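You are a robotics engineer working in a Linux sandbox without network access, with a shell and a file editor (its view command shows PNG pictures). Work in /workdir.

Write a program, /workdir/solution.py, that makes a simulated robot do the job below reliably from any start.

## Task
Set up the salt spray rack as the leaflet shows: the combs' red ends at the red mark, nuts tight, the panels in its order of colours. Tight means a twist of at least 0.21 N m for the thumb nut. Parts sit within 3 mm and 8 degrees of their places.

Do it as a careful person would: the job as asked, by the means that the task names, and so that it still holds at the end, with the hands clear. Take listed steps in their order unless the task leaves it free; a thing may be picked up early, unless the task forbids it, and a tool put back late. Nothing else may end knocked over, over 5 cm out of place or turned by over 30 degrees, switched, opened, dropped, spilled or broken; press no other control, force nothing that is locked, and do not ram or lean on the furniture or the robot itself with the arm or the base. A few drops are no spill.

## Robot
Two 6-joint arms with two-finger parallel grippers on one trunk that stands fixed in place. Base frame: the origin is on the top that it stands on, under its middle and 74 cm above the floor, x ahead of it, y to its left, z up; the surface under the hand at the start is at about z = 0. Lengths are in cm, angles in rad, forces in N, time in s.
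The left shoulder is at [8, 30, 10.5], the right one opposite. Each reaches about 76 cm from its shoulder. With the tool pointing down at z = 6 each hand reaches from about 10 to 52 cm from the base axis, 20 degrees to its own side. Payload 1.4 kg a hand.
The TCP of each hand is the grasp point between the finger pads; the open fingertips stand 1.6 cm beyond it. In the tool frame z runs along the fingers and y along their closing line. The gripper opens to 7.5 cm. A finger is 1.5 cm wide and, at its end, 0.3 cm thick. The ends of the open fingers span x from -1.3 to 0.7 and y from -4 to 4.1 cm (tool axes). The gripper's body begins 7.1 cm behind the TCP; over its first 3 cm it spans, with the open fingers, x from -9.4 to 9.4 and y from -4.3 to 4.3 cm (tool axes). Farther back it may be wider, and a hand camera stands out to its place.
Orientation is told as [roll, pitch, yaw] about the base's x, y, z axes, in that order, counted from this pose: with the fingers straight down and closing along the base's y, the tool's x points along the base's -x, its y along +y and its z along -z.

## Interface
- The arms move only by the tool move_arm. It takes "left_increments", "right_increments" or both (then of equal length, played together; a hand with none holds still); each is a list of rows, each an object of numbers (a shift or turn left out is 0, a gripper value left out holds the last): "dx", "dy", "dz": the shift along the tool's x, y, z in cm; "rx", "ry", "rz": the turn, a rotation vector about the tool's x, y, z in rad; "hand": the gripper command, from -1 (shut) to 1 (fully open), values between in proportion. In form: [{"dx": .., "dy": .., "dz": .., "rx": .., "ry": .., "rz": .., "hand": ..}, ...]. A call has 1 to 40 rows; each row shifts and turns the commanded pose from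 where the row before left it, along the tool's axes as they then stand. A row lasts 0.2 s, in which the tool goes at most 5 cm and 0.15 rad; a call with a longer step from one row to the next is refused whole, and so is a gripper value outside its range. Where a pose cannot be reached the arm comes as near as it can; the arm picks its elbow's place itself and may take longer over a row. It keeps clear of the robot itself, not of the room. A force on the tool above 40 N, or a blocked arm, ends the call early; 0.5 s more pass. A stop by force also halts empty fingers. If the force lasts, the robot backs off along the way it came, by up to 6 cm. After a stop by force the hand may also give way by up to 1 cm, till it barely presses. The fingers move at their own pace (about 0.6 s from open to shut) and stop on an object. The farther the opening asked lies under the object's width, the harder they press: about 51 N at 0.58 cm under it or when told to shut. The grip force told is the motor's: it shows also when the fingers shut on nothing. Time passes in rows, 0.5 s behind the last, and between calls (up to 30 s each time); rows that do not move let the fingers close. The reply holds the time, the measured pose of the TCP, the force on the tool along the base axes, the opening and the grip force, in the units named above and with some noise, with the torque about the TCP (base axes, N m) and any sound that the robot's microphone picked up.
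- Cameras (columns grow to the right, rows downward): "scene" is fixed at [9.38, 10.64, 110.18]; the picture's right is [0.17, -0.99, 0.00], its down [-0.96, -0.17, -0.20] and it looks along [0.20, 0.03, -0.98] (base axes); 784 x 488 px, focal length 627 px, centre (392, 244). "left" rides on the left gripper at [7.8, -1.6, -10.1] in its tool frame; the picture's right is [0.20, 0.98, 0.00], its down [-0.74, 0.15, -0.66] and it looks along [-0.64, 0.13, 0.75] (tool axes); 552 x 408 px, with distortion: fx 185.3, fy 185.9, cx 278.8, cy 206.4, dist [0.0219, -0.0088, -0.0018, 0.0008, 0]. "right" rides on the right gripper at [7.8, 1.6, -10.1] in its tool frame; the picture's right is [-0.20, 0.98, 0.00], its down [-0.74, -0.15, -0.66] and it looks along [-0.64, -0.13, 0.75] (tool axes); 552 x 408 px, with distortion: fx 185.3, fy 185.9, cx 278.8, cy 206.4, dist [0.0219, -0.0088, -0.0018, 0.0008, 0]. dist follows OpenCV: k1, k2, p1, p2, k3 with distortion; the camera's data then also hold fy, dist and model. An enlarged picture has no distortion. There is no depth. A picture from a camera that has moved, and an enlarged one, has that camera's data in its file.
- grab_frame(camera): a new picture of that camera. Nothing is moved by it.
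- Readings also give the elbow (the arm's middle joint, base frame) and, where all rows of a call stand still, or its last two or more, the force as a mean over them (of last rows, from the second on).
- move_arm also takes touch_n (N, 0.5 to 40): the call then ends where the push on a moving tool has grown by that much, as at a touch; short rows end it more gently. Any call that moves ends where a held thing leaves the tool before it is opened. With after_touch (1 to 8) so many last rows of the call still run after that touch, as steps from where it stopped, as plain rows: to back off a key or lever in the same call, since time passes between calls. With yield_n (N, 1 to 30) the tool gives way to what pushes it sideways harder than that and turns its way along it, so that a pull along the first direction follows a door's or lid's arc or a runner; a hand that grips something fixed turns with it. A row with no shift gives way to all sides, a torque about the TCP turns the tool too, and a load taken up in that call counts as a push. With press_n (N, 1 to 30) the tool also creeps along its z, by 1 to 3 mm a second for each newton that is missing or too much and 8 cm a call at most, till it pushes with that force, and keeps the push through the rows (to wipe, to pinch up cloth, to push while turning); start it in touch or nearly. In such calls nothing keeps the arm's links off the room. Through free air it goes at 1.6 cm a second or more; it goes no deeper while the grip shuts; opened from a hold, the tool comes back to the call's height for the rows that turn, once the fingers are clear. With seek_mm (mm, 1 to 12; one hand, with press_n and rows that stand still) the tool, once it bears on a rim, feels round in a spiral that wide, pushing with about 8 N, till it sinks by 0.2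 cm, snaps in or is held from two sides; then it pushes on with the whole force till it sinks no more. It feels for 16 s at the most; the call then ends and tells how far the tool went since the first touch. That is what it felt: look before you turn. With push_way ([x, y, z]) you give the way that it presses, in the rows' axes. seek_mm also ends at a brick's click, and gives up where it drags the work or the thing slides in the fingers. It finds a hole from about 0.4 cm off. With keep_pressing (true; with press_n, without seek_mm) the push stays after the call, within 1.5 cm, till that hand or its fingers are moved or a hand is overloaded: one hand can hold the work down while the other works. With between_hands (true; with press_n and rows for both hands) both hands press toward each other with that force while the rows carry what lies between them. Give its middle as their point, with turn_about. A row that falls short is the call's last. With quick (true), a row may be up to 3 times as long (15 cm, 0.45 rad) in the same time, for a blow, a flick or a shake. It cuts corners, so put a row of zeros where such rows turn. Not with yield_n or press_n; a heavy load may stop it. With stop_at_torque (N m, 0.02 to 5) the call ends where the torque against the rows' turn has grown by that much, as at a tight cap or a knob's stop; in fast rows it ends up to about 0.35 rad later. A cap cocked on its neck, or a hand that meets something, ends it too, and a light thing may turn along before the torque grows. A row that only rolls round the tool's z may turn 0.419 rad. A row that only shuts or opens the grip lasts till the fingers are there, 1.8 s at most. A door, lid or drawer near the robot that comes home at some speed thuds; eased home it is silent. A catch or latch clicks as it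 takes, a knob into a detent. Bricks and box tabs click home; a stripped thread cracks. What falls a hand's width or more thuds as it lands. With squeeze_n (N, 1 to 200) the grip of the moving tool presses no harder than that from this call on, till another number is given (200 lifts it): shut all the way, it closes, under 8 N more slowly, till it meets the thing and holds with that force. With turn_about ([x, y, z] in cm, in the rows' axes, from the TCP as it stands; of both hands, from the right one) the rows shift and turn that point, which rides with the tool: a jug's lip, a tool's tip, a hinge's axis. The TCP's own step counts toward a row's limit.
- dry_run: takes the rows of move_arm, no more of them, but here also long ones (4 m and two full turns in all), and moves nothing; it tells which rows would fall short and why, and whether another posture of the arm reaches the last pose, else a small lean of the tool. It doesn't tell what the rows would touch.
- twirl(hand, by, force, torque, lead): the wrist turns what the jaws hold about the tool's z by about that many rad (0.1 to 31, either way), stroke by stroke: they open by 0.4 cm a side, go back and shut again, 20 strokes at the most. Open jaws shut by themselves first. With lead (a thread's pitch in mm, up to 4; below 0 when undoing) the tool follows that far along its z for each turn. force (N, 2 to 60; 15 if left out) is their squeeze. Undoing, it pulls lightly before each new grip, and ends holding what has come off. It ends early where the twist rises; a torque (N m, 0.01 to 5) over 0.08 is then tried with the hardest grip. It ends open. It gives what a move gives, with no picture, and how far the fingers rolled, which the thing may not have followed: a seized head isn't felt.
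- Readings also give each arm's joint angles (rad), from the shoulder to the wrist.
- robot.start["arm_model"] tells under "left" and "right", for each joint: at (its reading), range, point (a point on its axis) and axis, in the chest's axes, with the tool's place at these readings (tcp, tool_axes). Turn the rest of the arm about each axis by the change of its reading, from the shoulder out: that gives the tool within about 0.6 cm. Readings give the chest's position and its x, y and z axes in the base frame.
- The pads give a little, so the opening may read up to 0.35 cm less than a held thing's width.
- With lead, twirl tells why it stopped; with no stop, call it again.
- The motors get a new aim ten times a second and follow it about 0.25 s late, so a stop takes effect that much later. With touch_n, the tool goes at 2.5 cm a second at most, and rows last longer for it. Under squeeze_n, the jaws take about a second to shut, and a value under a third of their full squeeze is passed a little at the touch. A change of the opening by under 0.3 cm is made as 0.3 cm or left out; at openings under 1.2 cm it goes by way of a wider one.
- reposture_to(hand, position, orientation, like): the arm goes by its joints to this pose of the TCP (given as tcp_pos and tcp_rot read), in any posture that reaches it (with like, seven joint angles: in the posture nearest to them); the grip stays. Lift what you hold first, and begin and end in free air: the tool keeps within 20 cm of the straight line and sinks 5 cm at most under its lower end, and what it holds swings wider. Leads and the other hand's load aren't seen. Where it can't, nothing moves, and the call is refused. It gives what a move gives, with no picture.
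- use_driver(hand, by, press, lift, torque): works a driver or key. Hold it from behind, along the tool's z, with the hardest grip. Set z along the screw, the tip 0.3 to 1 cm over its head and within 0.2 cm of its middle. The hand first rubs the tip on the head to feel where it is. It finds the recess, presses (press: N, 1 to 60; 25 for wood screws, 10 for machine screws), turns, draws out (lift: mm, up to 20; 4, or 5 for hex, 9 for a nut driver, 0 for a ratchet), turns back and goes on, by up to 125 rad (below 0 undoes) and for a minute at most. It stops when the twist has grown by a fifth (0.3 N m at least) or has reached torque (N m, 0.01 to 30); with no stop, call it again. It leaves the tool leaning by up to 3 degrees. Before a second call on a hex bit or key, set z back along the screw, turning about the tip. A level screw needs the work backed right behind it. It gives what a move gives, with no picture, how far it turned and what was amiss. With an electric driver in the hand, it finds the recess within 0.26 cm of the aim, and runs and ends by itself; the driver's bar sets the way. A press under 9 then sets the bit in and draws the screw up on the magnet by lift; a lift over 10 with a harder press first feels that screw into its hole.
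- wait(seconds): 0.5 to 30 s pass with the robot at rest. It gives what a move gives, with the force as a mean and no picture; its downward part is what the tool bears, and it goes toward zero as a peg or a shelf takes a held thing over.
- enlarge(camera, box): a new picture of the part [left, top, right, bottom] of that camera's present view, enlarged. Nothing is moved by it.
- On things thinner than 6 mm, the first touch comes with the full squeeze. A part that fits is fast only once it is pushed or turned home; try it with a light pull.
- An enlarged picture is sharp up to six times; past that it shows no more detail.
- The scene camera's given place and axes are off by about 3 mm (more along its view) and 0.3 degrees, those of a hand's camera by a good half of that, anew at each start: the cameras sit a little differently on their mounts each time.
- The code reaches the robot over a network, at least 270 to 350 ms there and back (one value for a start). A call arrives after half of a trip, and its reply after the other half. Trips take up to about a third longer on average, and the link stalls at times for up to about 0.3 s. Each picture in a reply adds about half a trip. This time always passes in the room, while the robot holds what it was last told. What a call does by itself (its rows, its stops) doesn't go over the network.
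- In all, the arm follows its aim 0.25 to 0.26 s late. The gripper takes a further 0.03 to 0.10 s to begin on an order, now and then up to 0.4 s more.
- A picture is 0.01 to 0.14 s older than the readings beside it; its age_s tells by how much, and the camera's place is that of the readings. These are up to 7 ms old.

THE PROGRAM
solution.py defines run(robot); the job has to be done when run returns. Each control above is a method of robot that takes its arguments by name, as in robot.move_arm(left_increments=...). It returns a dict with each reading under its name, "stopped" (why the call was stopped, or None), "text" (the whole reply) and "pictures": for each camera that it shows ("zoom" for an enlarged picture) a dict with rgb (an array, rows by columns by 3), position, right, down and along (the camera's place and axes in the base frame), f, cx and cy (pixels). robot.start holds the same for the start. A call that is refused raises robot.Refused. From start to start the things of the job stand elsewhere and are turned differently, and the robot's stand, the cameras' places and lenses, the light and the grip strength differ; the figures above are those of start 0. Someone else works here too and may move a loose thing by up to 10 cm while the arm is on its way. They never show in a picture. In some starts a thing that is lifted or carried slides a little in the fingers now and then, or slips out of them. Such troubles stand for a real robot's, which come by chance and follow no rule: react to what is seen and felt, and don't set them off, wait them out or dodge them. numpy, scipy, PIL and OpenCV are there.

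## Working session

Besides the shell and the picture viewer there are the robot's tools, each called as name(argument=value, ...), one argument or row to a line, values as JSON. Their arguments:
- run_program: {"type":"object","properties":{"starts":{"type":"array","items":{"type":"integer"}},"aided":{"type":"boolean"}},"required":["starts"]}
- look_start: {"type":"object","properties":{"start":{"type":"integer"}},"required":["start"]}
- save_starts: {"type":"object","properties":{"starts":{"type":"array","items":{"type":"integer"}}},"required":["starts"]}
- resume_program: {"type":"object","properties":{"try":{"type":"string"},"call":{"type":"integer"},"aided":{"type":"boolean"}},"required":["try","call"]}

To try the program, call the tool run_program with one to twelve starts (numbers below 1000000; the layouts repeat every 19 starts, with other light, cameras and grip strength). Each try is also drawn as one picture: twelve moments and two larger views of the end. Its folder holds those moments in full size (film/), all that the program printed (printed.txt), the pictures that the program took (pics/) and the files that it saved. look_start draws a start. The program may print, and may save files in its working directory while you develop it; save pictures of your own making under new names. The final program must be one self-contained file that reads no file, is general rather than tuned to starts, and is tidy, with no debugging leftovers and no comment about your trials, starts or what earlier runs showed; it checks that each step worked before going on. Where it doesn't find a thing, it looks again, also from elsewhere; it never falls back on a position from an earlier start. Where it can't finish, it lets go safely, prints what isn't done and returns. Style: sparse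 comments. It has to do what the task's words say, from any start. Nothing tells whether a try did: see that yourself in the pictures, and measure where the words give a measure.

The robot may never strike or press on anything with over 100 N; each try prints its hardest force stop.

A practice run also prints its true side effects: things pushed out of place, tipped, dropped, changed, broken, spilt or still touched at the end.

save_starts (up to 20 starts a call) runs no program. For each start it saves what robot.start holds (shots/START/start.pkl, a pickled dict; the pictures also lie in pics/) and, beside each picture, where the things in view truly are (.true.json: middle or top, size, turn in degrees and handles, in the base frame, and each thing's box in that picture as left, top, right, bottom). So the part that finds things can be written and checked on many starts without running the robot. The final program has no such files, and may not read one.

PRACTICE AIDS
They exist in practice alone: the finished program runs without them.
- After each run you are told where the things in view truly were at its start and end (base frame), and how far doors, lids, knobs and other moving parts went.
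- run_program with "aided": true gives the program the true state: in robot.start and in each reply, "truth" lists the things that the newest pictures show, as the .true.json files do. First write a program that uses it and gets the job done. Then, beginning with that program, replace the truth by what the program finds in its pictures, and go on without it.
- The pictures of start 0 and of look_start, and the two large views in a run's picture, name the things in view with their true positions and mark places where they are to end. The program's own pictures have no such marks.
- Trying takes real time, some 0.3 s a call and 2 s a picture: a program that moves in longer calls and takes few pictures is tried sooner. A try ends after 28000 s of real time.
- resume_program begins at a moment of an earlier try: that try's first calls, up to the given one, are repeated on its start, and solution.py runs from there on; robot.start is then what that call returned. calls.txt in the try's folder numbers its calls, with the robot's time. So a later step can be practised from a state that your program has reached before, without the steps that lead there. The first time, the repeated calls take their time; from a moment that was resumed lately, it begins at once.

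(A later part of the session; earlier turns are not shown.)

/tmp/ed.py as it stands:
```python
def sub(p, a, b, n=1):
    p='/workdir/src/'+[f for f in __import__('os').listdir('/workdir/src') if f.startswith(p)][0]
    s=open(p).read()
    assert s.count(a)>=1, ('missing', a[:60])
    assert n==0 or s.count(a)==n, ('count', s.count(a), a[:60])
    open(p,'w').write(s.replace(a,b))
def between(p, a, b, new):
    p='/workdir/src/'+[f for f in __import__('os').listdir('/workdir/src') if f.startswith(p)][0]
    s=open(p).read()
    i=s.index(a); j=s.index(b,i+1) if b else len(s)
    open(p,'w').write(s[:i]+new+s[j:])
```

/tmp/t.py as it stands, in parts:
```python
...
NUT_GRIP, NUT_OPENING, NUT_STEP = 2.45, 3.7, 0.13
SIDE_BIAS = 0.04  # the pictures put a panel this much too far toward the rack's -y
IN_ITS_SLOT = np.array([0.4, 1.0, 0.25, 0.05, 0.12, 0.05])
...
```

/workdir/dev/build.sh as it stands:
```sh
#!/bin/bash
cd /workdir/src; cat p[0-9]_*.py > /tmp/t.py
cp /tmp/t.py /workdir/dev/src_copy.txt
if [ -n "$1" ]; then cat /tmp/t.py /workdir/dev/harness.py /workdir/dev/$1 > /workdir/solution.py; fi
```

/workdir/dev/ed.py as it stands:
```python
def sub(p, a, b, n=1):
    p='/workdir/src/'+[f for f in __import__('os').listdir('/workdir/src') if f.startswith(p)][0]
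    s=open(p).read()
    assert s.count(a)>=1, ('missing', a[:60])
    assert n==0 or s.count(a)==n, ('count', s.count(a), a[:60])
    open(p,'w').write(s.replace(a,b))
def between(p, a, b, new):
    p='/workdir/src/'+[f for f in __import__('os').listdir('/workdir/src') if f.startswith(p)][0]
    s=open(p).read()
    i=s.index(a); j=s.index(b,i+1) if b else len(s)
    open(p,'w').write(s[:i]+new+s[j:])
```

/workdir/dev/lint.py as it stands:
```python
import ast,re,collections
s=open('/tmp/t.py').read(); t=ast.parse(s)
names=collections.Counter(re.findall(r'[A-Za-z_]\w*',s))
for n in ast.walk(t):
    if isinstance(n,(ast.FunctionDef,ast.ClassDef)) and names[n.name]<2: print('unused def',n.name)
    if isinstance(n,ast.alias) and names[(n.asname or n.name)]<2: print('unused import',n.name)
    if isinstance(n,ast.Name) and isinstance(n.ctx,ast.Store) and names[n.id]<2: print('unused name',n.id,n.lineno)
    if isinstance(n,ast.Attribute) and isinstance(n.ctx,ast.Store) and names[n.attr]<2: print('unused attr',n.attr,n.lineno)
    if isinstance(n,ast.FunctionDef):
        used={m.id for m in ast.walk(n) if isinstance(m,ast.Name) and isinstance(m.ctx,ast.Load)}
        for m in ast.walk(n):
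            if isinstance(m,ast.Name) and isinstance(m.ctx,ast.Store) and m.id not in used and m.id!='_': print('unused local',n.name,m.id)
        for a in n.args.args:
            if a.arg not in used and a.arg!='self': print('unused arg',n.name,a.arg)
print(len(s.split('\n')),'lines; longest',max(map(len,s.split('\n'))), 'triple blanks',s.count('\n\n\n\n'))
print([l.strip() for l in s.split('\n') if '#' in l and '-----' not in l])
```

run_program(
  starts=[73,75,78,79,81,83,84,77],
)

```text
start 73: the program ran to its end; ended at 267 s after 184 calls; force stops 0; side effects: none; picture: runs/052_start73/film.png
truly, at the start (base frame, cm): rack base middle [20.2, -2.9, 2.5], turned 86.0 degrees; slotted comb middle [46.4, 18.8, 1.6], turned -101.0 degrees; clamp bar middle [33.2, -26.8, 0.5], turned 30.0 degrees; slotted comb middle [49.5, -30.0, 1.6], turned 87.0 degrees; clamp bar middle [41.6, -39.6, 0.5], turned 27.0 degrees; silver test panel middle [34.7, 28.3, 5.6], turned -89.0 degrees; red test panel middle [34.5, 40.3, 5.6], turned -89.0 degrees; gold test panel middle [34.8, 20.3, 5.6], turned -89.0 degrees; blue test panel middle [34.6, 36.3, 5.6], turned -89.0 degrees; black test panel middle [34.7, 24.7, 5.6], turned -89.0 degrees; green test panel middle [34.6, 32.3, 5.6], turned -89.0 degrees; fog cylinder middle [36.1, -5.5, 5.0], turned -102.0 degrees; fog funnel middle [30.6, -52.7, 3.9], turned -52.0 degrees; fog cylinder middle [34.8, -15.3, 5.0], turned -108.0 degrees; fog funnel middle [24.4, -27.8, 3.9], turned 161.0 degrees; thumb nut middle [26.8, -44.0, 0.8], turned -38.0 degrees
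truly, at the end (base frame, cm): rack base middle [20.2, -2.9, 2.5], turned 86.0 degrees; slotted comb middle [21.7, -3.1, 3.0], turned 86.0 degrees; clamp bar middle [33.2, -26.8, 0.5], turned 30.0 degrees; slotted comb middle [26.1, -3.4, 3.0], turned 86.0 degrees; clamp bar middle [41.6, -39.6, 0.5], turned 27.0 degrees; silver test panel middle [34.7, 28.3, 5.6], turned -89.0 degrees; red test panel middle [34.5, 40.3, 5.6], turned -89.0 degrees; gold test panel middle [34.8, 20.3, 5.6], turned -89.0 degrees; blue test panel middle [34.6, 36.3, 5.6], turned -89.0 degrees; black test panel middle [34.7, 24.7, 5.6], turned -89.0 degrees; green test panel middle [34.6, 32.3, 5.6], turned -89.0 degrees; fog cylinder middle [36.1, -5.5, 5.0], turned -102.0 degrees; fog funnel middle [30.6, -52.7, 3.9], turned -52.0 degrees; fog cylinder middle [34.8, -15.3, 5.0], turned -108.0 degrees; fog funnel middle [24.4, -27.8, 3.9], turned 161.0 degrees; thumb nut middle [26.8, -44.0, 0.8], turned -38.0 degrees
before slide [ 0.05 -0.02  0.03]
after slide [ 0.04 -0.19  0.03] [-0.56 -0.17  0.07]
before slide [-0.08  0.02 -0.04]
after slide [-0.18  0.01 -0.06] [ 0.06  0.68 -0.13]
end [array([-0.1 , -6.01,  1.42]), array([-0.07, -1.49,  1.41])]

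start 75: the program ran to its end; ended at 209 s after 158 calls; force stops 0; side effects: none; picture: runs/052_start75/film.png
truly, at the start (base frame, cm): rack base middle [30.5, 26.6, 2.5], turned -87.0 degrees; slotted comb middle [43.7, 47.2, 1.6], turned 91.0 degrees; clamp bar middle [3.7, 11.1, 0.5], turned -161.0 degrees; slotted comb middle [48.9, 9.7, 1.6], turned -96.0 degrees; clamp bar middle [18.2, 17.3, 0.5], turned 4.0 degrees; silver test panel middle [18.1, 57.7, 5.6], turned -60.0 degrees; red test panel middle [12.0, 68.0, 5.6], turned -60.0 degrees; gold test panel middle [22.2, 50.8, 5.6], turned -60.0 degrees; blue test panel middle [14.0, 64.6, 5.6], turned -60.0 degrees; black test panel middle [20.0, 54.5, 5.6], turned -60.0 degrees; green test panel middle [16.1, 61.1, 5.6], turned -60.0 degrees; fog cylinder middle [16.2, 37.9, 5.0], turned 4.0 degrees; fog funnel middle [9.9, 13.4, 3.9], turned 128.0 degrees; fog cylinder middle [31.0, -0.2, 5.0], turned 4.0 degrees; fog funnel middle [17.3, -19.4, 3.9], turned 87.0 degrees; thumb nut middle [23.2, 0.4, 0.8], turned -62.0 degrees
truly, at the end (base frame, cm): rack base middle [30.5, 26.6, 2.5], turned -87.0 degrees; slotted comb middle [29.0, 26.6, 3.0], turned -87.0 degrees; clamp bar middle [3.7, 11.1, 0.5], turned -161.0 degrees; slotted comb middle [24.6, 26.4, 3.0], turned -87.0 degrees; clamp bar middle [18.2, 17.3, 0.5], turned 4.0 degrees; red test panel middle [12.0, 68.0, 5.6], turned -60.0 degrees; gold test panel middle [22.2, 50.8, 5.6], turned -60.0 degrees; blue test panel middle [14.0, 64.6, 5.6], turned -60.0 degrees; fog cylinder middle [16.2, 37.9, 5.0], turned 4.0 degrees; fog funnel middle [9.9, 13.4, 3.9], turned 128.0 degrees; fog cylinder middle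 [31.0, -0.2, 5.0], turned 4.0 degrees; fog funnel middle [17.3, -19.4, 3.9], turned 87.0 degrees; thumb nut middle [23.2, 0.4, 0.8], turned -62.0 degrees; thumb nut middle [38.9, -0.3, 0.8], turned 119.0 degrees; panel block middle [17.0, 59.6, 1.2], turned -60.0 degrees; funnel stand middle [34.5, -14.5, 2.5], turned -90.0 degrees
before slide [-0.07 -0.01  0.04]
after slide [ 0.03 -0.13  0.05] [-0.08 -0.18 -0.09]
before slide [ 0.08 -0.02  0.03]
after slide [-0.09 -0.14  0.1 ] [-0.   -0.08 -0.01]
end [array([-0.05, -5.92,  1.45]), array([-0.  , -1.52,  1.46])]

start 78: the program ran to its end; ended at 205 s after 143 calls; force stops 0; side effects: none; picture: runs/052_start78/film.png
truly, at the start (base frame, cm): rack base middle [33.5, 31.0, 2.5], turned -89.0 degrees; slotted comb middle [48.4, 43.5, 1.6], turned -90.0 degrees; clamp bar middle [31.3, 8.1, 0.5], turned 1.0 degrees; slotted comb middle [51.7, 20.5, 1.6], turned -89.0 degrees; clamp bar middle [44.5, 6.3, 0.5], turned -53.0 degrees; silver test panel middle [19.7, 59.1, 5.6], turned -65.0 degrees; red test panel middle [14.7, 70.0, 5.6], turned -65.0 degrees; gold test panel middle [23.1, 51.8, 5.6], turned -65.0 degrees; blue test panel middle [16.4, 66.4, 5.6], turned -65.0 degrees; black test panel middle [21.3, 55.8, 5.6], turned -65.0 degrees; green test panel middle [18.1, 62.7, 5.6], turned -65.0 degrees; fog cylinder middle [18.7, 23.7, 5.0], turned 48.0 degrees; fog funnel middle [22.9, 3.2, 3.9], turned 136.0 degrees; fog cylinder middle [22.2, -15.2, 5.0], turned 80.0 degrees; fog funnel middle [39.6, -4.3, 2.0], turned 135.0 degrees; thumb nut middle [1.4, 13.2, 0.8], turned 77.0 degrees
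truly, at the end (base frame, cm): rack base middle [33.5, 31.0, 2.5], turned -89.0 degrees; slotted comb middle [32.0, 31.0, 3.0], turned -89.0 degrees; clamp bar middle [31.3, 8.1, 0.5], turned 1.0 degrees; slotted comb middle [27.6, 31.0, 3.0], turned -89.0 degrees; clamp bar middle [44.5, 6.3, 0.5], turned -53.0 degrees; red test panel middle [14.7, 70.0, 5.6], turned -65.0 degrees; gold test panel middle [23.1, 51.8, 5.6], turned -65.0 degrees; blue test panel middle [16.4, 66.4, 5.6], turned -65.0 degrees; green test panel middle [18.1, 62.7, 5.6], turned -65.0 degrees; fog cylinder middle [18.7, 23.7, 5.0], turned 48.0 degrees; fog funnel middle [22.9, 3.2, 3.9], turned 136.0 degrees; fog cylinder middle [22.2, -15.2, 5.0], turned 80.0 degrees; fog funnel middle [39.6, -4.3, 2.0], turned 135.0 degrees; thumb nut middle [1.4, 13.2, 0.8], turned 77.0 degrees; thumb nut middle [13.5, -0.2, 0.8], turned -1.0 degrees; panel block middle [18.8, 61.1, 1.2], turned -65.0 degrees
before slide [ 0.01 -0.01  0.01]
after slide [-0.18 -0.07 -0.01] [-0.11  0.18  0.02]
before slide [-0.03 -0.04  0.07]
after slide [-0.1   0.01  0.04] [0.03 0.11 0.  ]
end [array([-0.04, -5.92,  1.45]), array([-0.03, -1.48,  1.43])]

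start 79: the program ran to its end; ended at 227 s after 166 calls; force stops 0; side effects: none; picture: runs/052_start79/film.png
truly, at the start (base frame, cm): rack base middle [25.4, 9.4, 2.5], turned -96.0 degrees; slotted comb middle [41.9, 30.3, 1.6], turned -95.0 degrees; clamp bar middle [20.9, -12.8, 0.5], turned -50.0 degrees; slotted comb middle [47.2, -6.1, 1.6], turned -93.0 degrees; clamp bar middle [7.8, -17.2, 0.5], turned -115.0 degrees; silver test panel middle [21.1, 42.8, 5.6], turned -107.0 degrees; red test panel middle [24.6, 54.3, 5.6], turned -107.0 degrees; gold test panel middle [18.7, 35.2, 5.6], turned -107.0 degrees; blue test panel middle [23.4, 50.5, 5.6], turned -107.0 degrees; black test panel middle [20.0, 39.3, 5.6], turned -107.0 degrees; green test panel middle [22.2, 46.7, 5.6], turned -107.0 degrees; fog cylinder middle [55.1, -20.7, 5.0], turned 89.0 degrees; fog cylinder middle [36.3, -21.1, 5.0], turned -58.0 degrees; fog funnel middle [42.2, -39.1, 3.9], turned -168.0 degrees; thumb nut middle [15.8, -24.7, 0.8], turned 171.0 degrees; thumb nut middle [23.7, -23.8, 0.8], turned -118.0 degrees
truly, at the end (base frame, cm): rack base middle [25.4, 9.4, 2.5], turned -96.0 degrees; slotted comb middle [23.9, 9.6, 3.0], turned -96.0 degrees; clamp bar middle [20.9, -12.8, 0.5], turned -50.0 degrees; slotted comb middle [19.5, 10.1, 3.0], turned -96.0 degrees; clamp bar middle [7.8, -17.2, 0.5], turned -115.0 degrees; silver test panel middle [21.1, 42.8, 5.6], turned -107.0 degrees; red test panel middle [24.6, 54.3, 5.6], turned -107.0 degrees; gold test panel middle [18.7, 35.2, 5.6], turned -107.0 degrees; blue test panel middle [23.4, 50.5, 5.6], turned -107.0 degrees; black test panel middle [20.0, 39.3, 5.6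], turned -107.0 degrees; green test panel middle [22.2, 46.7, 5.6], turned -107.0 degrees; fog cylinder middle [55.1, -20.7, 5.0], turned 89.0 degrees; fog funnel middle [22.7, -39.8, 3.9], turned 139.0 degrees; fog cylinder middle [36.3, -21.1, 5.0], turned -58.0 degrees; fog funnel middle [42.2, -39.1, 3.9], turned -168.0 degrees; thumb nut middle [15.8, -24.7, 0.8], turned 171.0 degrees
before slide [ 0.08 -0.03 -0.02]
after slide [-0.2  -0.11 -0.01] [-0.3   0.41 -0.14]
before slide [ 0.03 -0.01  0.01]
after slide [-0.03 -0.    0.05] [ 0.65 -0.01  0.05]
end [array([-0.03, -5.9 ,  1.41]), array([-0.04, -1.48,  1.41])]

start 81: the program ran to its end; ended at 198 s after 143 calls; force stops 0; side effects: none; picture: runs/052_start81/film.png
truly, at the start (base frame, cm): rack base middle [33.4, 31.8, 2.5], turned -89.0 degrees; slotted comb middle [44.5, 47.5, 1.6], turned -90.0 degrees; clamp bar middle [56.0, 6.3, 0.5], turned -149.0 degrees; slotted comb middle [44.5, 12.5, 1.6], turned -90.0 degrees; clamp bar middle [15.6, 7.6, 0.5], turned -100.0 degrees; silver test panel middle [31.8, 63.2, 5.6], turned -96.0 degrees; red test panel middle [33.0, 75.2, 5.6], turned -96.0 degrees; gold test panel middle [31.0, 55.3, 5.6], turned -96.0 degrees; blue test panel middle [32.6, 71.2, 5.6], turned -96.0 degrees; black test panel middle [31.4, 59.6, 5.6], turned -96.0 degrees; green test panel middle [32.2, 67.2, 5.6], turned -96.0 degrees; fog cylinder middle [55.7, -8.0, 5.0], turned 90.0 degrees; fog cylinder middle [20.7, -9.7, 5.0], turned 162.0 degrees; fog funnel middle [26.4, -21.4, 3.9], turned -77.0 degrees; thumb nut middle [11.2, -1.1, 0.8], turned 84.0 degrees; leaflet middle [57.1, 34.6, 13.3], turned -88.0 degrees
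truly, at the end (base frame, cm): rack base middle [33.4, 31.8, 2.5], turned -89.0 degrees; slotted comb middle [27.5, 31.8, 3.0], turned -89.0 degrees; clamp bar middle [56.0, 6.3, 0.5], turned -149.0 degrees; slotted comb middle [31.9, 31.9, 3.0], turned -89.0 degrees; silver test panel middle [31.8, 63.2, 5.6], turned -96.0 degrees; red test panel middle [33.0, 75.2, 5.6], turned -96.0 degrees; gold test panel middle [31.0, 55.3, 5.6], turned -96.0 degrees; blue test panel middle [32.6, 71.2, 5.6], turned -96.0 degrees; black test panel middle [31.4, 59.6, 5.6], turned -96.0 degrees; green test panel middle [32.2, 67.2, 5.6], turned -96.0 degrees; fog cylinder middle [55.7, -8.0, 5.0], turned 90.0 degrees; fog funnel middle [27.6, 7.0, 3.9], turned -125.0 degrees; fog cylinder middle [20.7, -9.7, 5.0], turned 162.0 degrees; fog funnel middle [26.4, -21.4, 3.9], turned -77.0 degrees; thumb nut middle [11.2, -1.1, 0.8], turned 84.0 degrees; thumb nut middle [24.9, -2.9, 0.8], turned -23.0 degrees
before slide [ 0.06 -0.02  0.01]
after slide [-0.05 -0.09  0.01] [-0.37  0.09 -0.06]
before slide [ 0.03 -0.    0.01]
after slide [-0.1   0.04  0.02] [-0.01  0.    0.12]
end [array([-0.04, -1.51,  1.41]), array([-0.06, -5.89,  1.4 ])]

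start 83: the program ran to its end; ended at 191 s after 132 calls; force stops 0; side effects: none; picture: runs/052_start83/film.png
truly, at the start (base frame, cm): rack base middle [22.1, -24.6, 2.5], turned -92.0 degrees; slotted comb middle [42.4, 6.2, 1.6], turned -109.0 degrees; clamp bar middle [44.8, -66.7, 0.5], turned -70.0 degrees; slotted comb middle [46.5, -32.7, 1.6], turned -91.0 degrees; clamp bar middle [11.1, -60.9, 0.5], turned -67.0 degrees; silver test panel middle [28.3, 5.5, 5.6], turned -79.0 degrees; red test panel middle [26.1, 17.3, 5.6], turned -79.0 degrees; gold test panel middle [29.7, -2.3, 5.6], turned -79.0 degrees; blue test panel middle [26.8, 13.4, 5.6], turned -79.0 degrees; black test panel middle [28.9, 1.9, 5.6], turned -79.0 degrees; green test panel middle [27.5, 9.5, 5.6], turned -79.0 degrees; fog cylinder middle [34.5, -47.8, 5.0], turned -109.0 degrees; fog funnel middle [39.3, -35.4, 3.9], turned -97.0 degrees; fog cylinder middle [31.2, -74.1, 5.0], turned -176.0 degrees; fog funnel middle [41.0, -71.7, 1.6], turned -55.0 degrees; thumb nut middle [6.8, -48.8, 0.8], turned 27.0 degrees
truly, at the end (base frame, cm): rack base middle [22.1, -24.6, 2.5], turned -92.0 degrees; slotted comb middle [16.1, -24.3, 3.0], turned -92.0 degrees; clamp bar middle [44.8, -66.7, 0.5], turned -70.0 degrees; slotted comb middle [20.6, -24.5, 3.0], turned -92.0 degrees; clamp bar middle [11.1, -60.9, 0.5], turned -67.0 degrees; silver test panel middle [28.3, 5.5, 5.6], turned -79.0 degrees; red test panel middle [26.1, 17.3, 5.6], turned -79.0 degrees; gold test panel middle [29.7, -2.3, 5.6], turned -79.0 degrees; blue test panel middle [26.8, 13.4, 5.6], turned -79.0 degrees; black test panel middle [28.9, 1.9, 5.6], turned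 -79.0 degrees; green test panel middle [27.5, 9.5, 5.6], turned -79.0 degrees; fog cylinder middle [34.5, -47.8, 5.0], turned -109.0 degrees; fog funnel middle [39.3, -35.4, 3.9], turned -97.0 degrees; fog cylinder middle [31.2, -74.1, 5.0], turned -176.0 degrees; fog funnel middle [41.0, -71.7, 1.6], turned -55.0 degrees; thumb nut middle [6.8, -48.8, 0.8], turned 27.0 degrees
before slide [0.03 0.   0.04]
after slide [ 0.02 -0.02  0.02] [ 0.33  0.07 -0.21]
before slide [0.03 0.01 0.01]
after slide [ 0.01  0.   -0.03] [-0.24  0.07  0.15]
end [array([-0.06, -1.52,  1.44]), array([ 0.03, -5.93,  1.38])]

start 84: the program ran to its end; ended at 197 s after 137 calls; force stops 0; side effects: none; picture: runs/052_start84/film.png
truly, at the start (base frame, cm): rack base middle [25.6, -20.7, 2.5], turned -106.0 degrees; slotted comb middle [43.3, 3.2, 1.6], turned -95.0 degrees; clamp bar middle [28.7, -69.7, 0.5], turned 97.0 degrees; slotted comb middle [46.8, -41.5, 1.6], turned -99.0 degrees; clamp bar middle [21.6, -49.3, 0.5], turned -178.0 degrees; silver test panel middle [21.3, 8.4, 5.6], turned -125.0 degrees; red test panel middle [28.3, 18.1, 5.6], turned -125.0 degrees; gold test panel middle [16.7, 1.8, 5.6], turned -125.0 degrees; blue test panel middle [26.0, 14.9, 5.6], turned -125.0 degrees; black test panel middle [19.2, 5.4, 5.6], turned -125.0 degrees; green test panel middle [23.6, 11.6, 5.6], turned -125.0 degrees; fog cylinder middle [4.9, -57.4, 5.0], turned 11.0 degrees; fog funnel middle [34.9, -51.7, 3.9], turned 23.0 degrees; fog cylinder middle [14.9, -59.3, 5.0], turned 24.0 degrees; fog funnel middle [41.3, -65.2, 3.9], turned 92.0 degrees; thumb nut middle [33.7, -43.8, 0.8], turned -72.0 degrees
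truly, at the end (base frame, cm): rack base middle [25.6, -20.7, 2.5], turned -106.0 degrees; slotted comb middle [20.0, -19.1, 3.0], turned -106.0 degrees; clamp bar middle [28.7, -69.7, 0.5], turned 97.0 degrees; slotted comb middle [24.2, -20.3, 3.0], turned -106.0 degrees; clamp bar middle [21.6, -49.3, 0.5], turned -178.0 degrees; silver test panel middle [21.3, 8.4, 5.6], turned -125.0 degrees; red test panel middle [28.3, 18.1, 5.6], turned -125.0 degrees; gold test panel middle [16.7, 1.8, 5.6], turned -125.0 degrees; blue test panel middle [26.0, 14.9, 5.6], turned -125.0 degrees; black test panel middle [19.2, 5.4, 5.6], turned -125.0 degrees; green test panel middle [23.6, 11.6, 5.6], turned -125.0 degrees; fog cylinder middle [4.9, -57.4, 5.0], turned 11.0 degrees; fog funnel middle [34.9, -51.7, 3.9], turned 23.0 degrees; fog cylinder middle [14.9, -59.3, 5.0], turned 24.0 degrees; fog funnel middle [41.3, -65.2, 3.9], turned 92.0 degrees; thumb nut middle [33.7, -43.8, 0.8], turned -72.0 degrees
before slide [-0.01  0.03  0.01]
after slide [-0.09 -0.06  0.05] [-0.05 -0.05  0.07]
before slide [0.05 0.12 0.08]
after slide [-0.04 -0.04  0.21] [-0.27 -0.53  0.1 ]
end [array([ 0.02, -5.89,  1.45]), array([-0.01, -1.46,  1.44])]

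start 77: the program ran to its end; ended at 455 s after 346 calls; force stops 0; side effects: none; picture: runs/052_start77/film.png
truly, at the start (base frame, cm): rack base middle [31.1, 11.8, 2.5], turned -89.0 degrees; slotted comb middle [44.5, 28.6, 1.6], turned -81.0 degrees; clamp bar middle [15.1, -38.8, 0.5], turned 55.0 degrees; slotted comb middle [49.4, -9.3, 1.6], turned -90.0 degrees; clamp bar middle [19.4, -23.6, 0.5], turned 121.0 degrees; silver test panel middle [30.8, 40.1, 5.6], turned -106.0 degrees; red test panel middle [34.1, 51.6, 5.6], turned -106.0 degrees; gold test panel middle [28.6, 32.4, 5.6], turned -106.0 degrees; blue test panel middle [33.0, 47.8, 5.6], turned -106.0 degrees; black test panel middle [29.8, 36.5, 5.6], turned -106.0 degrees; green test panel middle [31.9, 43.9, 5.6], turned -106.0 degrees; fog cylinder middle [39.8, -14.8, 5.0], turned -120.0 degrees; fog funnel middle [21.0, -12.4, 3.9], turned -113.0 degrees; fog cylinder middle [44.2, -22.8, 5.0], turned -71.0 degrees; fog funnel middle [32.1, -21.6, 3.9], turned 85.0 degrees; thumb nut middle [26.3, -33.8, 0.8], turned -25.0 degrees
truly, at the end (base frame, cm): rack base middle [31.1, 11.8, 2.5], turned -89.0 degrees; slotted comb middle [29.6, 11.8, 3.0], turned -89.0 degrees; clamp bar middle [15.1, -38.8, 0.5], turned 55.0 degrees; slotted comb middle [25.2, 11.7, 3.0], turned -89.0 degrees; clamp bar middle [19.4, -23.6, 0.5], turned 121.0 degrees; silver test panel middle [30.8, 40.1, 5.6], turned -106.0 degrees; red test panel middle [34.1, 51.6, 5.6], turned -106.0 degrees; gold test panel middle [28.6, 32.4, 5.6], turned -106.0 degrees; blue test panel middle [33.0, 47.8, 5.6], turned -106.0 degrees; black test panel middle [29.8, 36.5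, 5.6], turned -106.0 degrees; green test panel middle [31.9, 43.9, 5.6], turned -106.0 degrees; fog cylinder middle [39.8, -14.8, 5.0], turned -120.0 degrees; fog funnel middle [21.0, -12.4, 3.9], turned -113.0 degrees; fog cylinder middle [44.2, -22.8, 5.0], turned -71.0 degrees; fog funnel middle [32.1, -21.6, 3.9], turned 85.0 degrees; thumb nut middle [26.3, -33.8, 0.8], turned -25.0 degrees
before slide [-0.06  0.04  0.01]
after slide [-0.22  0.03 -0.02] [0.09 0.27 0.28]
trying anew: the comb does not go into its place
before slide [-0.05  0.06 -0.02]
after slide [-0.13 -0.    0.03] [ 0.05 -0.09 -0.04]
end [array([-0.07, -5.85,  1.4 ]), array([-0.06, -1.44,  1.42])]
```

```bash
cd /workdir/dev; sed -n 24,104p ../src/p0*; cat ../src/p5*
```

```text
class Stopped(Trouble):
    """The robot ended a move early."""


class Barred(Trouble):
    """The robot would keep from a move, to stay clear of itself."""


# ---------------------------------------------------------------- geometry

def turn(axis, angle):
    c, s = np.cos(angle), np.sin(angle)
    i, j = (axis + 1) % 3, (axis + 2) % 3
    T = np.tile(np.eye(4), np.shape(angle) + (1, 1))
    T[..., i, i], T[..., i, j], T[..., j, i], T[..., j, j] = c, -s, s, c
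    return T


def rx(angle):
    return turn(0, angle)


def ry(angle):
    return turn(1, angle)


def rz(angle):
    return turn(2, angle)


def shift(x=0.0, y=0.0, z=0.0):
    p = np.stack(np.broadcast_arrays(x, y, z), -1)
    T = np.tile(np.eye(4), p.shape[:-1] + (1, 1))
    T[..., :3, 3] = p
    return T


def apply(T, X):
    return X @ np.swapaxes(T[..., :3, :3], -1, -2) + T[..., None, :3, 3]


def twist(d):
    T = shift(*d[:3])
    T[:3, :3] = Rotation.from_rotvec(d[3:]).as_matrix()
    return T


def untwist(T):
    return np.r_[T[:3, 3], Rotation.from_matrix(T[:3, :3]).as_rotvec()]


def adjoint(T):
    R, A = T[:3, :3], np.zeros((6, 6))
    A[:3, :3] = A[3:, 3:] = R
    A[:3, 3:] = np.cross(T[:3, 3], R.T).T
    return A


def blend(A, B, t):
    return A @ twist(t * untwist(inv(A) @ B))


def spread(shifts, turns):
    return np.diag(np.r_[np.ones(3) * shifts, np.ones(3) * turns * DEG] ** 2)


def unit(v):
    return v / np.maximum(norm(v, axis=-1, keepdims=True), 1e-9)


def ramp(x, low, high):
    return np.clip((x - low) / (high - low), 0, 1)


def moved(shape, A, B):
    corners = np.vstack(shape.corners)
    return norm(apply(A, corners) - apply(B, corners), axis=1).max()


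def first(items):
    return items[0]


# ---------------------------------------------------------------- keeping clear

FIXTURES = Shape("fixtures")
FIXTURES.solid(lathe([(5.6, 0), (5.6, 9)], n=12))
FIXTURES.solid(np.vstack([circle(4.2, 9, n=8), circle(5.5, 60, (-22, 0), 8)]))
FIXTURES.solid(lathe([(3, 54), (3, 70)], n=8))
FIXTURES.solid(box(64, 100, -150, 150, 0, 14))
FIXTURES.solid(box(75, 100, -150, 150, 0, 100))
for _y in (-30, 30):
    FIXTURES.solid(box(2.3, 9.7, _y - 10.2, _y + 10.2, 0, 0.8))
UNSEEN = Shape("unseen")
UNSEEN.solid(box(-10, 80, -150, 150, 0, 12))
UNSEEN.solid(box(52, 80, -150, 150, 0, 30))


def between(X, r, Y, R):
    """The least distance between two sets of balls."""
    X, Y = X.astype(np.float32), Y.astype(np.float32)
    squares = (X * X).sum(-1)[..., None] - 2 * X @ np.swapaxes(Y, -1, -2) + (Y * Y).sum(-1)[..., None, :]
    return (np.sqrt(np.maximum(squares, 0)) - (R + r[:, None]).astype(np.float32)).min((-1, -2))


class Room:
    """Clearance of an arm and its load, with the other arm where it is or at the partner's joint angles."""

    def __init__(self, world, arm, without=None, partner=None):
        self.arm, self.wall = arm, world.table[1] + 8
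        self.balls = arm_balls(arm.side, 0.0)
        if arm.held and arm.held is not without:
            B = arm.held.shape.balls
            self.balls = np.vstack([self.balls, np.c_[apply(arm.held.local, B[:, :3]), B[:, 3], np.full(len(B), 6)]])
        index = np.arange(len(self.balls))
        self.solids = []
        self.finger = np.select([index < len(FINGER.balls), index < 2 * len(FINGER.balls)], [1, -1], 0)
        self.add(FIXTURES, np.eye(4))
        if not world.surveyed:
            self.add(UNSEEN, np.eye(4), self.balls[:, 4] < 2)
        for thing in world.known():
            if thing is not without and thing is not arm.held:
                self.add(thing.shape, thing.pose)
        for lost in (world.base, world.block):
            if not lost.known and lost.last is not None:
                self.add(lost.shape, lost.last)
                for part in world.children(lost):
                    self.add(part.shape, lost.last @ part.local)
        other = world.other(arm)
        column = np.c_[np.linspace(other.root - 7 * UP, other.root + 2 * UP, 3), np.full(3, 5.5)]
        B = world.balls(other, other.q if partner is None else partner)
        B[:, 3] += 2.0 * ((B[:, 4] < 6) | (not world.passing))
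        self.other = np.vstack([B[:, :4], column])

    def add(self, shape, pose, exempt=np.False_):
        for S, V in zip(shape.solids, shape.corners):
            V = apply(pose, V)
            self.solids.append((S @ inv(pose), V.min(0), V.max(0), exempt))

    def points(self, F, opening=None):
        X = np.empty((len(F), len(self.balls), 3))
        for link in np.unique(self.balls[:, 4]):
            on = self.balls[:, 4] == link
            X[:, on] = apply(F[:, int(link)], self.balls[on, :3])
        half = np.reshape(self.arm.width if opening is None else opening, (-1, 1)) / 2
        return X + self.finger[:, None] * (half * F[:, 6, :3, 1])[:, None]

    def gaps(self, X, r, cap):
        """The distance of each set of balls from the things in the room."""
        gap = np.minimum(self.wall - X[..., 1] - r, cap)
        low, high = X.min(0) - r[:, None] - cap, X.max(0) + r[:, None] + cap
        for planes, lo, hi, exempt in self.solids:
            near = np.flatnonzero(((high > lo) & (low < hi)).all(1) & ~exempt)
            if len(near):
                Y = X[:, near]
                out = np.maximum(lo - Y, Y - hi)
                outside = norm(np.maximum(out, 0), axis=2) + np.minimum(out.max(2), 0)
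                i, j = np.nonzero(outside - r[near] < cap)
                d = np.maximum((Y[i, j] @ planes[:, :3].T + planes[:, 3]).max(1), outside[i, j]) - r[near[j]]
                gap[i, near[j]] = np.minimum(gap[i, near[j]], d)
        return gap.min(1)

    def own_gap(self, Q, opening=None):
        """How far the hand is from where the robot, going by its readings, would stop it short of its own body."""
        F, hand = self.arm.frames(np.atleast_2d(Q)), self.balls[:, 4] == 6
        X, r = self.points(F, opening)[:, hand], self.balls[hand, 3] - 1.1 * (self.balls[hand, 3] == 2.5)
        out = np.abs(np.abs(X) - [6, 30, 0]) - [4.1, 10.8, 5.9]
        shoulder, upper = F[:, 1, None, :3, 3], (F[:, 2] - F[:, 1])[:, None, :3, 3]
        along = np.clip(((X - shoulder) * upper).sum(-1, keepdims=True) / 26.4 ** 2, 0, 1)
        gaps = (norm(np.maximum(out, 0), axis=-1) + np.minimum(out.max(-1), 0), norm(X - shoulder, axis=-1) - 5.15,
                norm(X - shoulder - along * upper, axis=-1) - 4.4)
        return (np.min(gaps, 0) - r).min(1)

    def clearance(self, Q, cap=4.0, opening=None):
        X, r = self.points(self.arm.true_frames(np.atleast_2d(Q)), opening), self.balls[:, 3]
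        height = X[..., 2] - r
        height += np.abs(self.finger) * np.interp(height, (0.05, 0.2, 1.2), (0, 0.7, 0))
        gap = np.minimum.reduce([height.min(1), self.gaps(X, r, cap), self.own_gap(Q, opening)])
        C, R = self.other[:, :3], self.other[:, 3]
        reach = r[:, None, None] + R[:, None] + cap
        close = ((X.max(0)[:, None] + reach > C) & (X.min(0)[:, None] - reach < C)).all(2)
        mine, theirs = close.any(1), close.any(0)
        if mine.any():
            gap = np.minimum(gap, between(X[:, mine], r[mine], C[theirs], R[theirs]))
        return gap

    def route(self, start, goal):
        """Joint waypoints that keep clear, the more so the farther they are from both ends."""
        ends = np.array([start, goal])
        tight, tips = self.clearance(ends), self.arm.true_tool(ends)

        def spare(Q):
            away = norm(self.arm.true_tool(Q)[:, None, :3, 3] - tips[:, :3, 3], axis=2)
            wanted = np.minimum((np.minimum(tight, 0.8 * tight) - 0.05 + slope * away).min(1), 1 + 6 * slope)
            return np.where(self.arm.bars(Q), -1, self.clearance(Q, 2.5) - wanted)

        backs = self.arm.reach(tips[:, None] @ shift(z=-np.array([2.0, 5, 9])))
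        for count, slope in ((60, 0.2), (200, 0.2), (120, 0.1), (200, 0.06), (500, 0.04)):
            t = np.clip(RNG.uniform(-0.4, 1.4, (count, 1)), 0, 1)
            lift = RNG.uniform(0, 1, (count, 1)) ** 2 * [0, -0.55, -0.35, 0, 0, 0]
            noise = RNG.normal(size=(count, 6)) * RNG.choice([0.03, 0.1, 0.3], (count, 1))
            drawn = start + t * (goal - start) + lift + noise
            end = RNG.integers(2, size=count)
            raised, room = self.arm.reach(shift(*(RNG.normal(size=(3, count)) * 2 + RNG.uniform(2, 14, count) * UP[:, None]))
                                          @ tips[end] @ ry(RNG.normal(size=count) * 0.3))
            nodes = np.clip(np.vstack([drawn, raised[room > 0], backs[0][backs[1] > 0], REST]), LOW, HIGH)
            nodes = np.vstack([ends, nodes[spare(nodes) > 0]])
            X = self.points(self.arm.true_frames(nodes))
            lowness = ramp((X[..., 2] - self.balls[:, 3]).min(1), 13, 4)
            length = norm((nodes[:, None] - nodes) * LEVERS, axis=2)
            cost = length * (1 + lowness + lowness[:, None]) + 4
            checked = np.zeros(cost.shape, bool)
            for _ in range(count * 2):
                total, before = dijkstra(cost, indices=0, return_predecessors=True)
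                if total[1] > 1e5:
                    break
                chain = [1]
                while chain[0] != 0:
                    chain.insert(0, before[chain[0]])
                for i, j in zip(chain, chain[1:]):
                    if not checked[i, j]:
                        checked[i, j] = checked[j, i] = True
                        if spare(np.linspace(nodes[i], nodes[j], int(length[i, j] / 1.2) + 3)[1:-1]).min() < 0:
                            cost[i, j] = cost[j, i] = 1e6
                            break
                else:
                    return nodes[chain]
        raise Trouble(f"no clear way for the {self.arm.name} arm")

    def paced(self, corners):
        """Rows along a route, shorter where there is little room."""
        rows = []
        for a, b in zip(corners, corners[1:]):
            length = norm((b - a) * LEVERS)
            s = np.linspace(0, length, int(length / 0.7) + 3)
            Q = np.linspace(a, b, len(s))
            pace = np.minimum(0.5 + self.clearance(Q), 1.5 + 0.6 * np.minimum(s, length - s))
            time = np.r_[0, np.cumsum(np.diff(s) / np.maximum(pace[1:], 0.6))]
            marks = np.linspace(0, time[-1], int(time[-1]) + 2)[1:]
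            rows += list(a + np.interp(marks, time, s / max(length, 1e-9))[:, None] * (b - a))
        return rows
```

```bash
cd /workdir/dev; sed -n 86,307p ../src/p6*
```

```text
def frame_of(place):
    return place.parent.pose @ place.pose if place.parent else place.pose


def lift_for(place):
    return (place.depth + 1.2) * frame_of(place)[:3, 2] if place.parent else 3 * UP


def lift_of(thing):
    """The shift that takes a thing clear of where it lies."""
    if isinstance(thing.parent, Thing):
        return (HANDLING[thing.shape].depth + 1.2) * thing.pose[:3, 2] * np.sign(thing.pose[2, 2])
    return 3 * UP


def strain(arm, T, lift):
    """Joint angles at, behind and above tool poses, and a cost for nearness to limits and for a low camera."""
    q, room = arm.reach(np.stack([T, T @ shift(z=-BACK), shift(*lift) @ T]))
    room, height = room.min(0), T[..., 2, :3] @ arm.camera.local[:3, 3]
    return q, np.where(room > 0.03, 1.2 * ramp(room, 0.3, 0.03) + 1.5 * ramp(height, 8, 0), np.inf)


class Planner:
    """Finds the next move that brings a part toward its place: directly, by way of a rest or from hand to hand.

    A plan is its cost, the first grip and what is then to be done with the part."""

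    def __init__(self, world, thing, chance):
        self.world, self.thing, self.chance = world, thing, chance
        self.handling = HANDLING[thing.shape]
        self.grips = self.handling.grips.copy()
        self.holder = thing.parent if isinstance(thing.parent, Arm) else None
        if self.holder:
            self.grips[self.holder.family] = inv(thing.local)
        self.rooms = {arm: Room(world, arm, without=thing, partner=REST) for arm in world.arms}

    def ways(self, arm, pose, grips, spans, costs, lift, gaps, limit):
        """For each grip the cheapest way to use it on the part at a pose; costs only rank the grips."""
        families = np.flatnonzero(np.isfinite(costs))
        q, cost = strain(arm, (pose @ self.handling.twins)[:, None] @ grips[families], lift)
        rank = (cost + costs[families] - 0.4 * RNG.gumbel(size=cost.shape)).ravel()
        j, i = np.unravel_index(np.argsort(rank)[:min(limit, np.isfinite(rank).sum())], cost.shape)
        found = {}
        for gap, extra in gaps if len(i) else ():
            opening = np.minimum(spans[families[i]] + gap, OPEN)
            clear = np.min([self.rooms[arm].clearance(Q[j, i], 1.5, opening) for Q in q], 0)
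            clear += 0.2 * (arm is self.holder) * (families[i] == arm.family)
            tight = 2 * ramp(clear, 1.0, 0.1) + 2 * ramp(self.rooms[arm].own_gap(q[0][j, i], opening), 2.0, 0.2)
            total = cost[j, i] + extra + tight + self.chance * RNG.uniform(size=len(i))
            for k in np.flatnonzero(clear > 0.08):
                way = Way(total[k], arm, families[i[k]], j[k], opening[k])
                found[way.family] = min(way, found.get(way.family, way), key=first)
        return found

    def taking(self, arm, pose, costs, lift, limit):
        return self.ways(arm, pose, self.handling.approaches, self.handling.spans, costs, lift, ((2.0, 0), (1.1, 0.8)), limit)

    def leaving(self, arm, pose, costs, lift, limit):
        return self.ways(arm, pose, self.grips, self.handling.widths, costs, lift, ((LET_GO, 0),), limit)

    def costs(self, ways):
        costs = self.handling.costs + np.inf
        costs[list(ways)] = [w.cost + self.handling.costs[w.family] for w in ways.values()]
        return costs

    def starts(self, arm, costs, limit):
        if self.holder:
            return {arm.family: Way(0.0, arm, arm.family, 0, 0)} if arm is self.holder else {}
        return self.taking(arm, self.thing.pose, costs, lift_of(self.thing), limit)

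    def plan(self, place):
        arms, h = self.world.arms, self.handling
        target, lift, options = frame_of(place), lift_for(place), [(np.inf, None, None)]
        for limit in (200, 500, 1500):
            ends = {arm: self.leaving(arm, target, h.costs + h.final, lift, limit) for arm in arms}
            if self.holder:
                only = np.where(np.arange(len(h.costs)) == self.holder.family, h.final, np.inf)
                ends[self.holder].update(self.leaving(self.holder, target, only, lift, limit))
            for arm in arms:
                options += [(start.cost + ends[arm][f].cost + h.costs[f], start, (place, h.twins[ends[arm][f].twin]))
                            for f, start in self.starts(arm, self.costs(ends[arm]), limit // 2).items() if f in ends[arm]]
            if min(options, key=first)[0] > 6:
                starts = {arm: self.starts(arm, h.costs, limit) for arm in arms}
                options += self.relays(starts, ends, limit // 6)
                if min(options, key=first)[0] > 14 and self.thing.shape is not NUT:
                    for giver, taker in (arms, arms[::-1]):
                        options += self.handovers(starts[giver], ends[taker], 30 * limit)
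                        if len(options) == 1 and limit > 200:
                            options += self.handovers(starts[giver], self.givers(taker, ends[giver]), 30 * limit)
            if len(options) > 1:
                return min(options, key=first)
        return None

    def aside(self, point):
        """A plan to put the part down well away from a point; one in hand may have to be let go a little above the table."""
        starts = {arm: self.starts(arm, self.handling.costs, 400) for arm in self.world.arms}
        for height in (0, 0.5, 1.2) if self.holder else (0,):
            options = [(cost + extra + 8 * ramp(norm(frame_of(place)[:2, 3] - point[:2]), 18, 5), start, (place, rest @ twin))
                       for extra, place, rest in self.stopovers([starts], point, height)
                       for cost, start, twin in self.settings(starts, place, rest, 60)]
            if options:
                return min(options, key=first)
        return None

    def draw(self, ways, size):
        costs = self.costs(ways)
        odds = np.exp(-0.7 * (costs - costs.min()))
        families = RNG.choice(len(costs), size, p=odds / odds.sum())
        return families, costs[families], RNG.integers(len(self.handling.twins), size=size)

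    def holders(self):
        """Slots and sockets in which the part can wait, with what that costs."""
        world, shape = self.world, self.thing.shape
        places = []
        if shape is PANEL:
            places = [(4, Slot(world, x)) for x in SLOTS]
            places += [(8, Place(world.block, shift(x, 0, 0.6), 2.0)) for x in BLOCK_SLOTS]
        if shape is FUNNEL:
            places = [(3, Place(world.all(STAND)[0], shift(x, 0, 1.0), 3.8)) for x in (-4.5, 4.5)]
        taken = [t.pose[:3, 3] for t in world.all(shape) if t.known and not isinstance(t.parent, Arm)]
        return [(cost, place, np.eye(4)) for cost, place in places
                if place.parent.known and all(norm(frame_of(place)[:3, 3] - p) > 2 for p in taken)]

    def stopovers(self, sides, avoid=None, height=0):
        """Places to put the part down that promise to suit the grips of all these sides."""
        h, balls, count = self.handling, self.thing.shape.balls, 700
        if not len(h.relays):
            return self.holders()
        y = np.clip(RNG.normal(size=count) * RNG.choice([10, 35], count), self.world.table[0] + 12, self.world.table[1] - 12)
        spots = shift(RNG.uniform(8, 50, count), y, height) @ rz(RNG.uniform(0, 2 * np.pi, count))
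        rests = h.relays[RNG.integers(len(h.relays), size=count)]
        X = apply(spots @ rests, balls[:, :3])
        gap = self.rooms[self.world.arms[0]].gaps(X, balls[:, 3], 3.0)
        free = (gap > 1.5) & (X[..., 0].min(1) > 0) & (np.abs(X[..., 1]).max(1) < 75)
        for point, distance in [(arm.root, 9) for arm in self.world.arms] + [(avoid, 12)] * (avoid is not None):
            free &= norm(X[..., :2] - point[:2], axis=2).min(1) > distance
        spots, rests, crowding = spots[free], rests[free], ramp(gap[free], 3, 1.5)
        guess = crowding
        for side in sides:
            least = np.full(len(spots), np.inf)
            for arm, ways in side.items():
                if ways and len(spots):
                    families, costs, twins = self.draw(ways, (len(spots), 20))
                    T = (spots @ rests)[:, None] @ h.twins[twins] @ self.grips[families]
                    least = np.minimum(least, (strain(arm, T, 3 * UP)[1] + costs).min(1))
            guess = guess + least
        return self.holders() + [(3 + crowding[k], Place(None, spots[k], 0.0), rests[k])
                                 for k in np.argsort(guess)[:min(8, np.isfinite(guess).sum())]]

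    def settings(self, starts, place, rest, limit):
        h = self.handling
        for arm, ways in starts.items():
            costs = self.costs(ways) + (h.final if place.parent else 0)
            for family, way in self.leaving(arm, frame_of(place) @ rest, costs, lift_for(place), limit).items():
                yield way.cost + costs[family], ways[family], h.twins[way.twin]

    def relays(self, starts, ends, limit):
        for extra, place, rest in self.stopovers([starts, ends]):
            down = min(self.settings(starts, place, rest, limit), key=first, default=None)
            up = [way.cost + self.costs(ways)[family] for arm, ways in ends.items() if down and ways for family, way
                  in self.taking(arm, frame_of(place) @ rest, self.costs(ways), lift_for(place), limit).items()]
            if up:
                yield extra + down[0] + min(up), down[1], (place, rest @ down[2])

    def givers(self, arm, ends):
        """Grips from which an arm can pass the part on."""
        ways = {f: Way(0.0, arm, f, 0, 0) for f in range(len(self.grips))}
        return {way.family: way._replace(cost=cost) for _ in range(4) for cost, way, _ in self.handovers(ways, ends, 6000)}

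    def handovers(self, starts, ends, count):
        if not starts or not ends:
            return
        giver, taker, h = next(iter(starts.values())).arm, next(iter(ends.values())).arm, self.handling
        (a, cost_a, _), (b, cost_b, twins) = self.draw(starts, count), self.draw(ends, count)
        Q = RNG.uniform([0.4, -0.6, -0.8, -1.6, -1.0, -1.7], [1.4, 0.7, 1.0, -0.25, 1.0, 1.7], (count, 6))
        A = giver.true_tool(Q * [-giver.side, 1, 1, 1, 1, 1])
        B = A @ inv(self.grips[a]) @ h.twins[twins] @ h.approaches[b]
        (qa, strain_a), (qb, strain_b) = strain(giver, A, 0 * UP), strain(taker, B, 0 * UP)
        cost = cost_a + cost_b + 0.5 * (strain_a + strain_b) + ramp(A[:, 2, 3], 20, 40)
        k = RNG.permutation(np.flatnonzero(np.isfinite(cost) & (A[:, 2, 3] > 14) & (h.spans == h.widths)[b]))[:count // 12]
        if not len(k):
            return
        opening = np.minimum(h.widths[b[k]] + 2.0, OPEN)
        give, take, clear = self.rooms[giver], self.rooms[taker], np.full(len(k), 2.0)
        for i, j in ((0, 0), (0, 1), (1, 0)):
            n = np.flatnonzero(clear > 0.5)
            X = give.points(giver.true_frames(qa[i, k[n]]), h.widths[a[k[n]]] + 1.2)
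            Y = take.points(taker.true_frames(qb[j, k[n]]), opening[n])
            clear[n] = np.minimum.reduce([clear[n], between(X, give.balls[:, 3], Y, take.balls[:, 3]),
                                          X[..., 2].min(1) - 6, Y[..., 2].min(1) - 6]) if len(n) else 0
        total = 8 + cost[k] + 3 * ramp(clear, 2, 0.5)
        for n in [n for n in np.argsort(total) if clear[n] > 0.5][:8]:
            i, carried = k[n], apply(A[k[n]] @ inv(self.grips[a[k[n]]]), h.shape.balls[:, :3])
            alone = [Room(self.world, arm, self.thing, partner=REST * [0, 3, 1, 1, 1, 1]).clearance(q[:2, i], 2.0).min()
                     for arm, q in ((giver, qa), (taker, qb))]
            if min(*alone, give.gaps(carried[None], h.shape.balls[:, 3], 2.0)[0]) > 1.5:
                yield total[n], starts[a[i]], (A[i], Way(0.0, taker, b[i], twins[i], opening[n]))


def next_move(world, parts, place, fixed, chance):
    """A thing and a plan for it: the handiest of some equal parts, or else a loose thing that is in the way."""
    held = [arm.held for arm in world.arms if arm.held]
    if held and held[0] not in parts:
        return held[0], Planner(world, held[0], chance).aside(held[0].last[:3, 3])
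    parts = held or [t for t in parts if t.known]
    plans = [(thing, plan) for thing in parts if (plan := Planner(world, thing, chance).plan(place))]
    if plans:
        return min(plans, key=lambda p: p[1][0])
    if held:
        return held[0], Planner(world, held[0], chance).aside(held[0].last[:3, 3])
    points = np.array([t.pose[:3, 3] for t in parts] + [frame_of(place)[:3, 3]])
    loose = [(norm(points - t.pose[:3, 3], axis=1).min(), t) for t in world.known()
             if t.shape in HANDLING and t.parent is None and t not in parts + fixed]
    for distance, other in sorted(loose, key=first)[:3]:
        pose, other.local = other.local, None
        helps = distance < 18 and any(Planner(world, thing, chance).plan(place) for thing in parts)
        other.local = pose
        if helps and (plan := Planner(world, other, chance).aside(pose[:3, 3])):
            return other, plan
    return parts[0], Planner(world, parts[0], chance).aside(parts[0].pose[:3, 3])
```

```bash
cd /workdir/dev; python - <<'E'
from ed import *
sub('p7',"SIDE_BIAS = 0.04  # the pictures put a panel this much too far toward the rack's -y","SIDE_TRIM = 0.04")
sub('p7',"SIDE_BIAS","SIDE_TRIM")
E
./build.sh; python lint.py | head -5; cd ..; cp /tmp/t.py solution.py; rm -rf src_053; cp -r src src_053; grep -n "harness\|_pk\|pickle\|imwrite" solution.py; md5sum solution.py
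```

```text
unused def __str__
unused local observe total
unused local observe total
2685 lines; longest 139 triple blanks 0
['blur = np.diag([0] * 6 + [1 / 0.3 ** 2])  # blur moves all edges in or out alike', 'rock = leeway if thing.shape is FUNNEL else 0.4 * min(leeway, 1)  # the pads keep the other parts square', 'hidden = -apply(inv(panel.grips), grid([0], [0], (0, 5)))[..., 0]  # its foot and middle, behind the fingers', 'self.glide(arm, [shift(z=-0.45) @ arm.true_tool()], 0.2)  # the tips have to be on the table', 'lean = 2.8 * DEG * (place.parent is self.base)  # it leans on by the play of its slot', 'if self.sits(thing, place, 0.2 * (thing.shape is PANEL and move > 0)):  # panels are inspected later']
34f5ce79d3a849825a7de187124abede  solution.py
```

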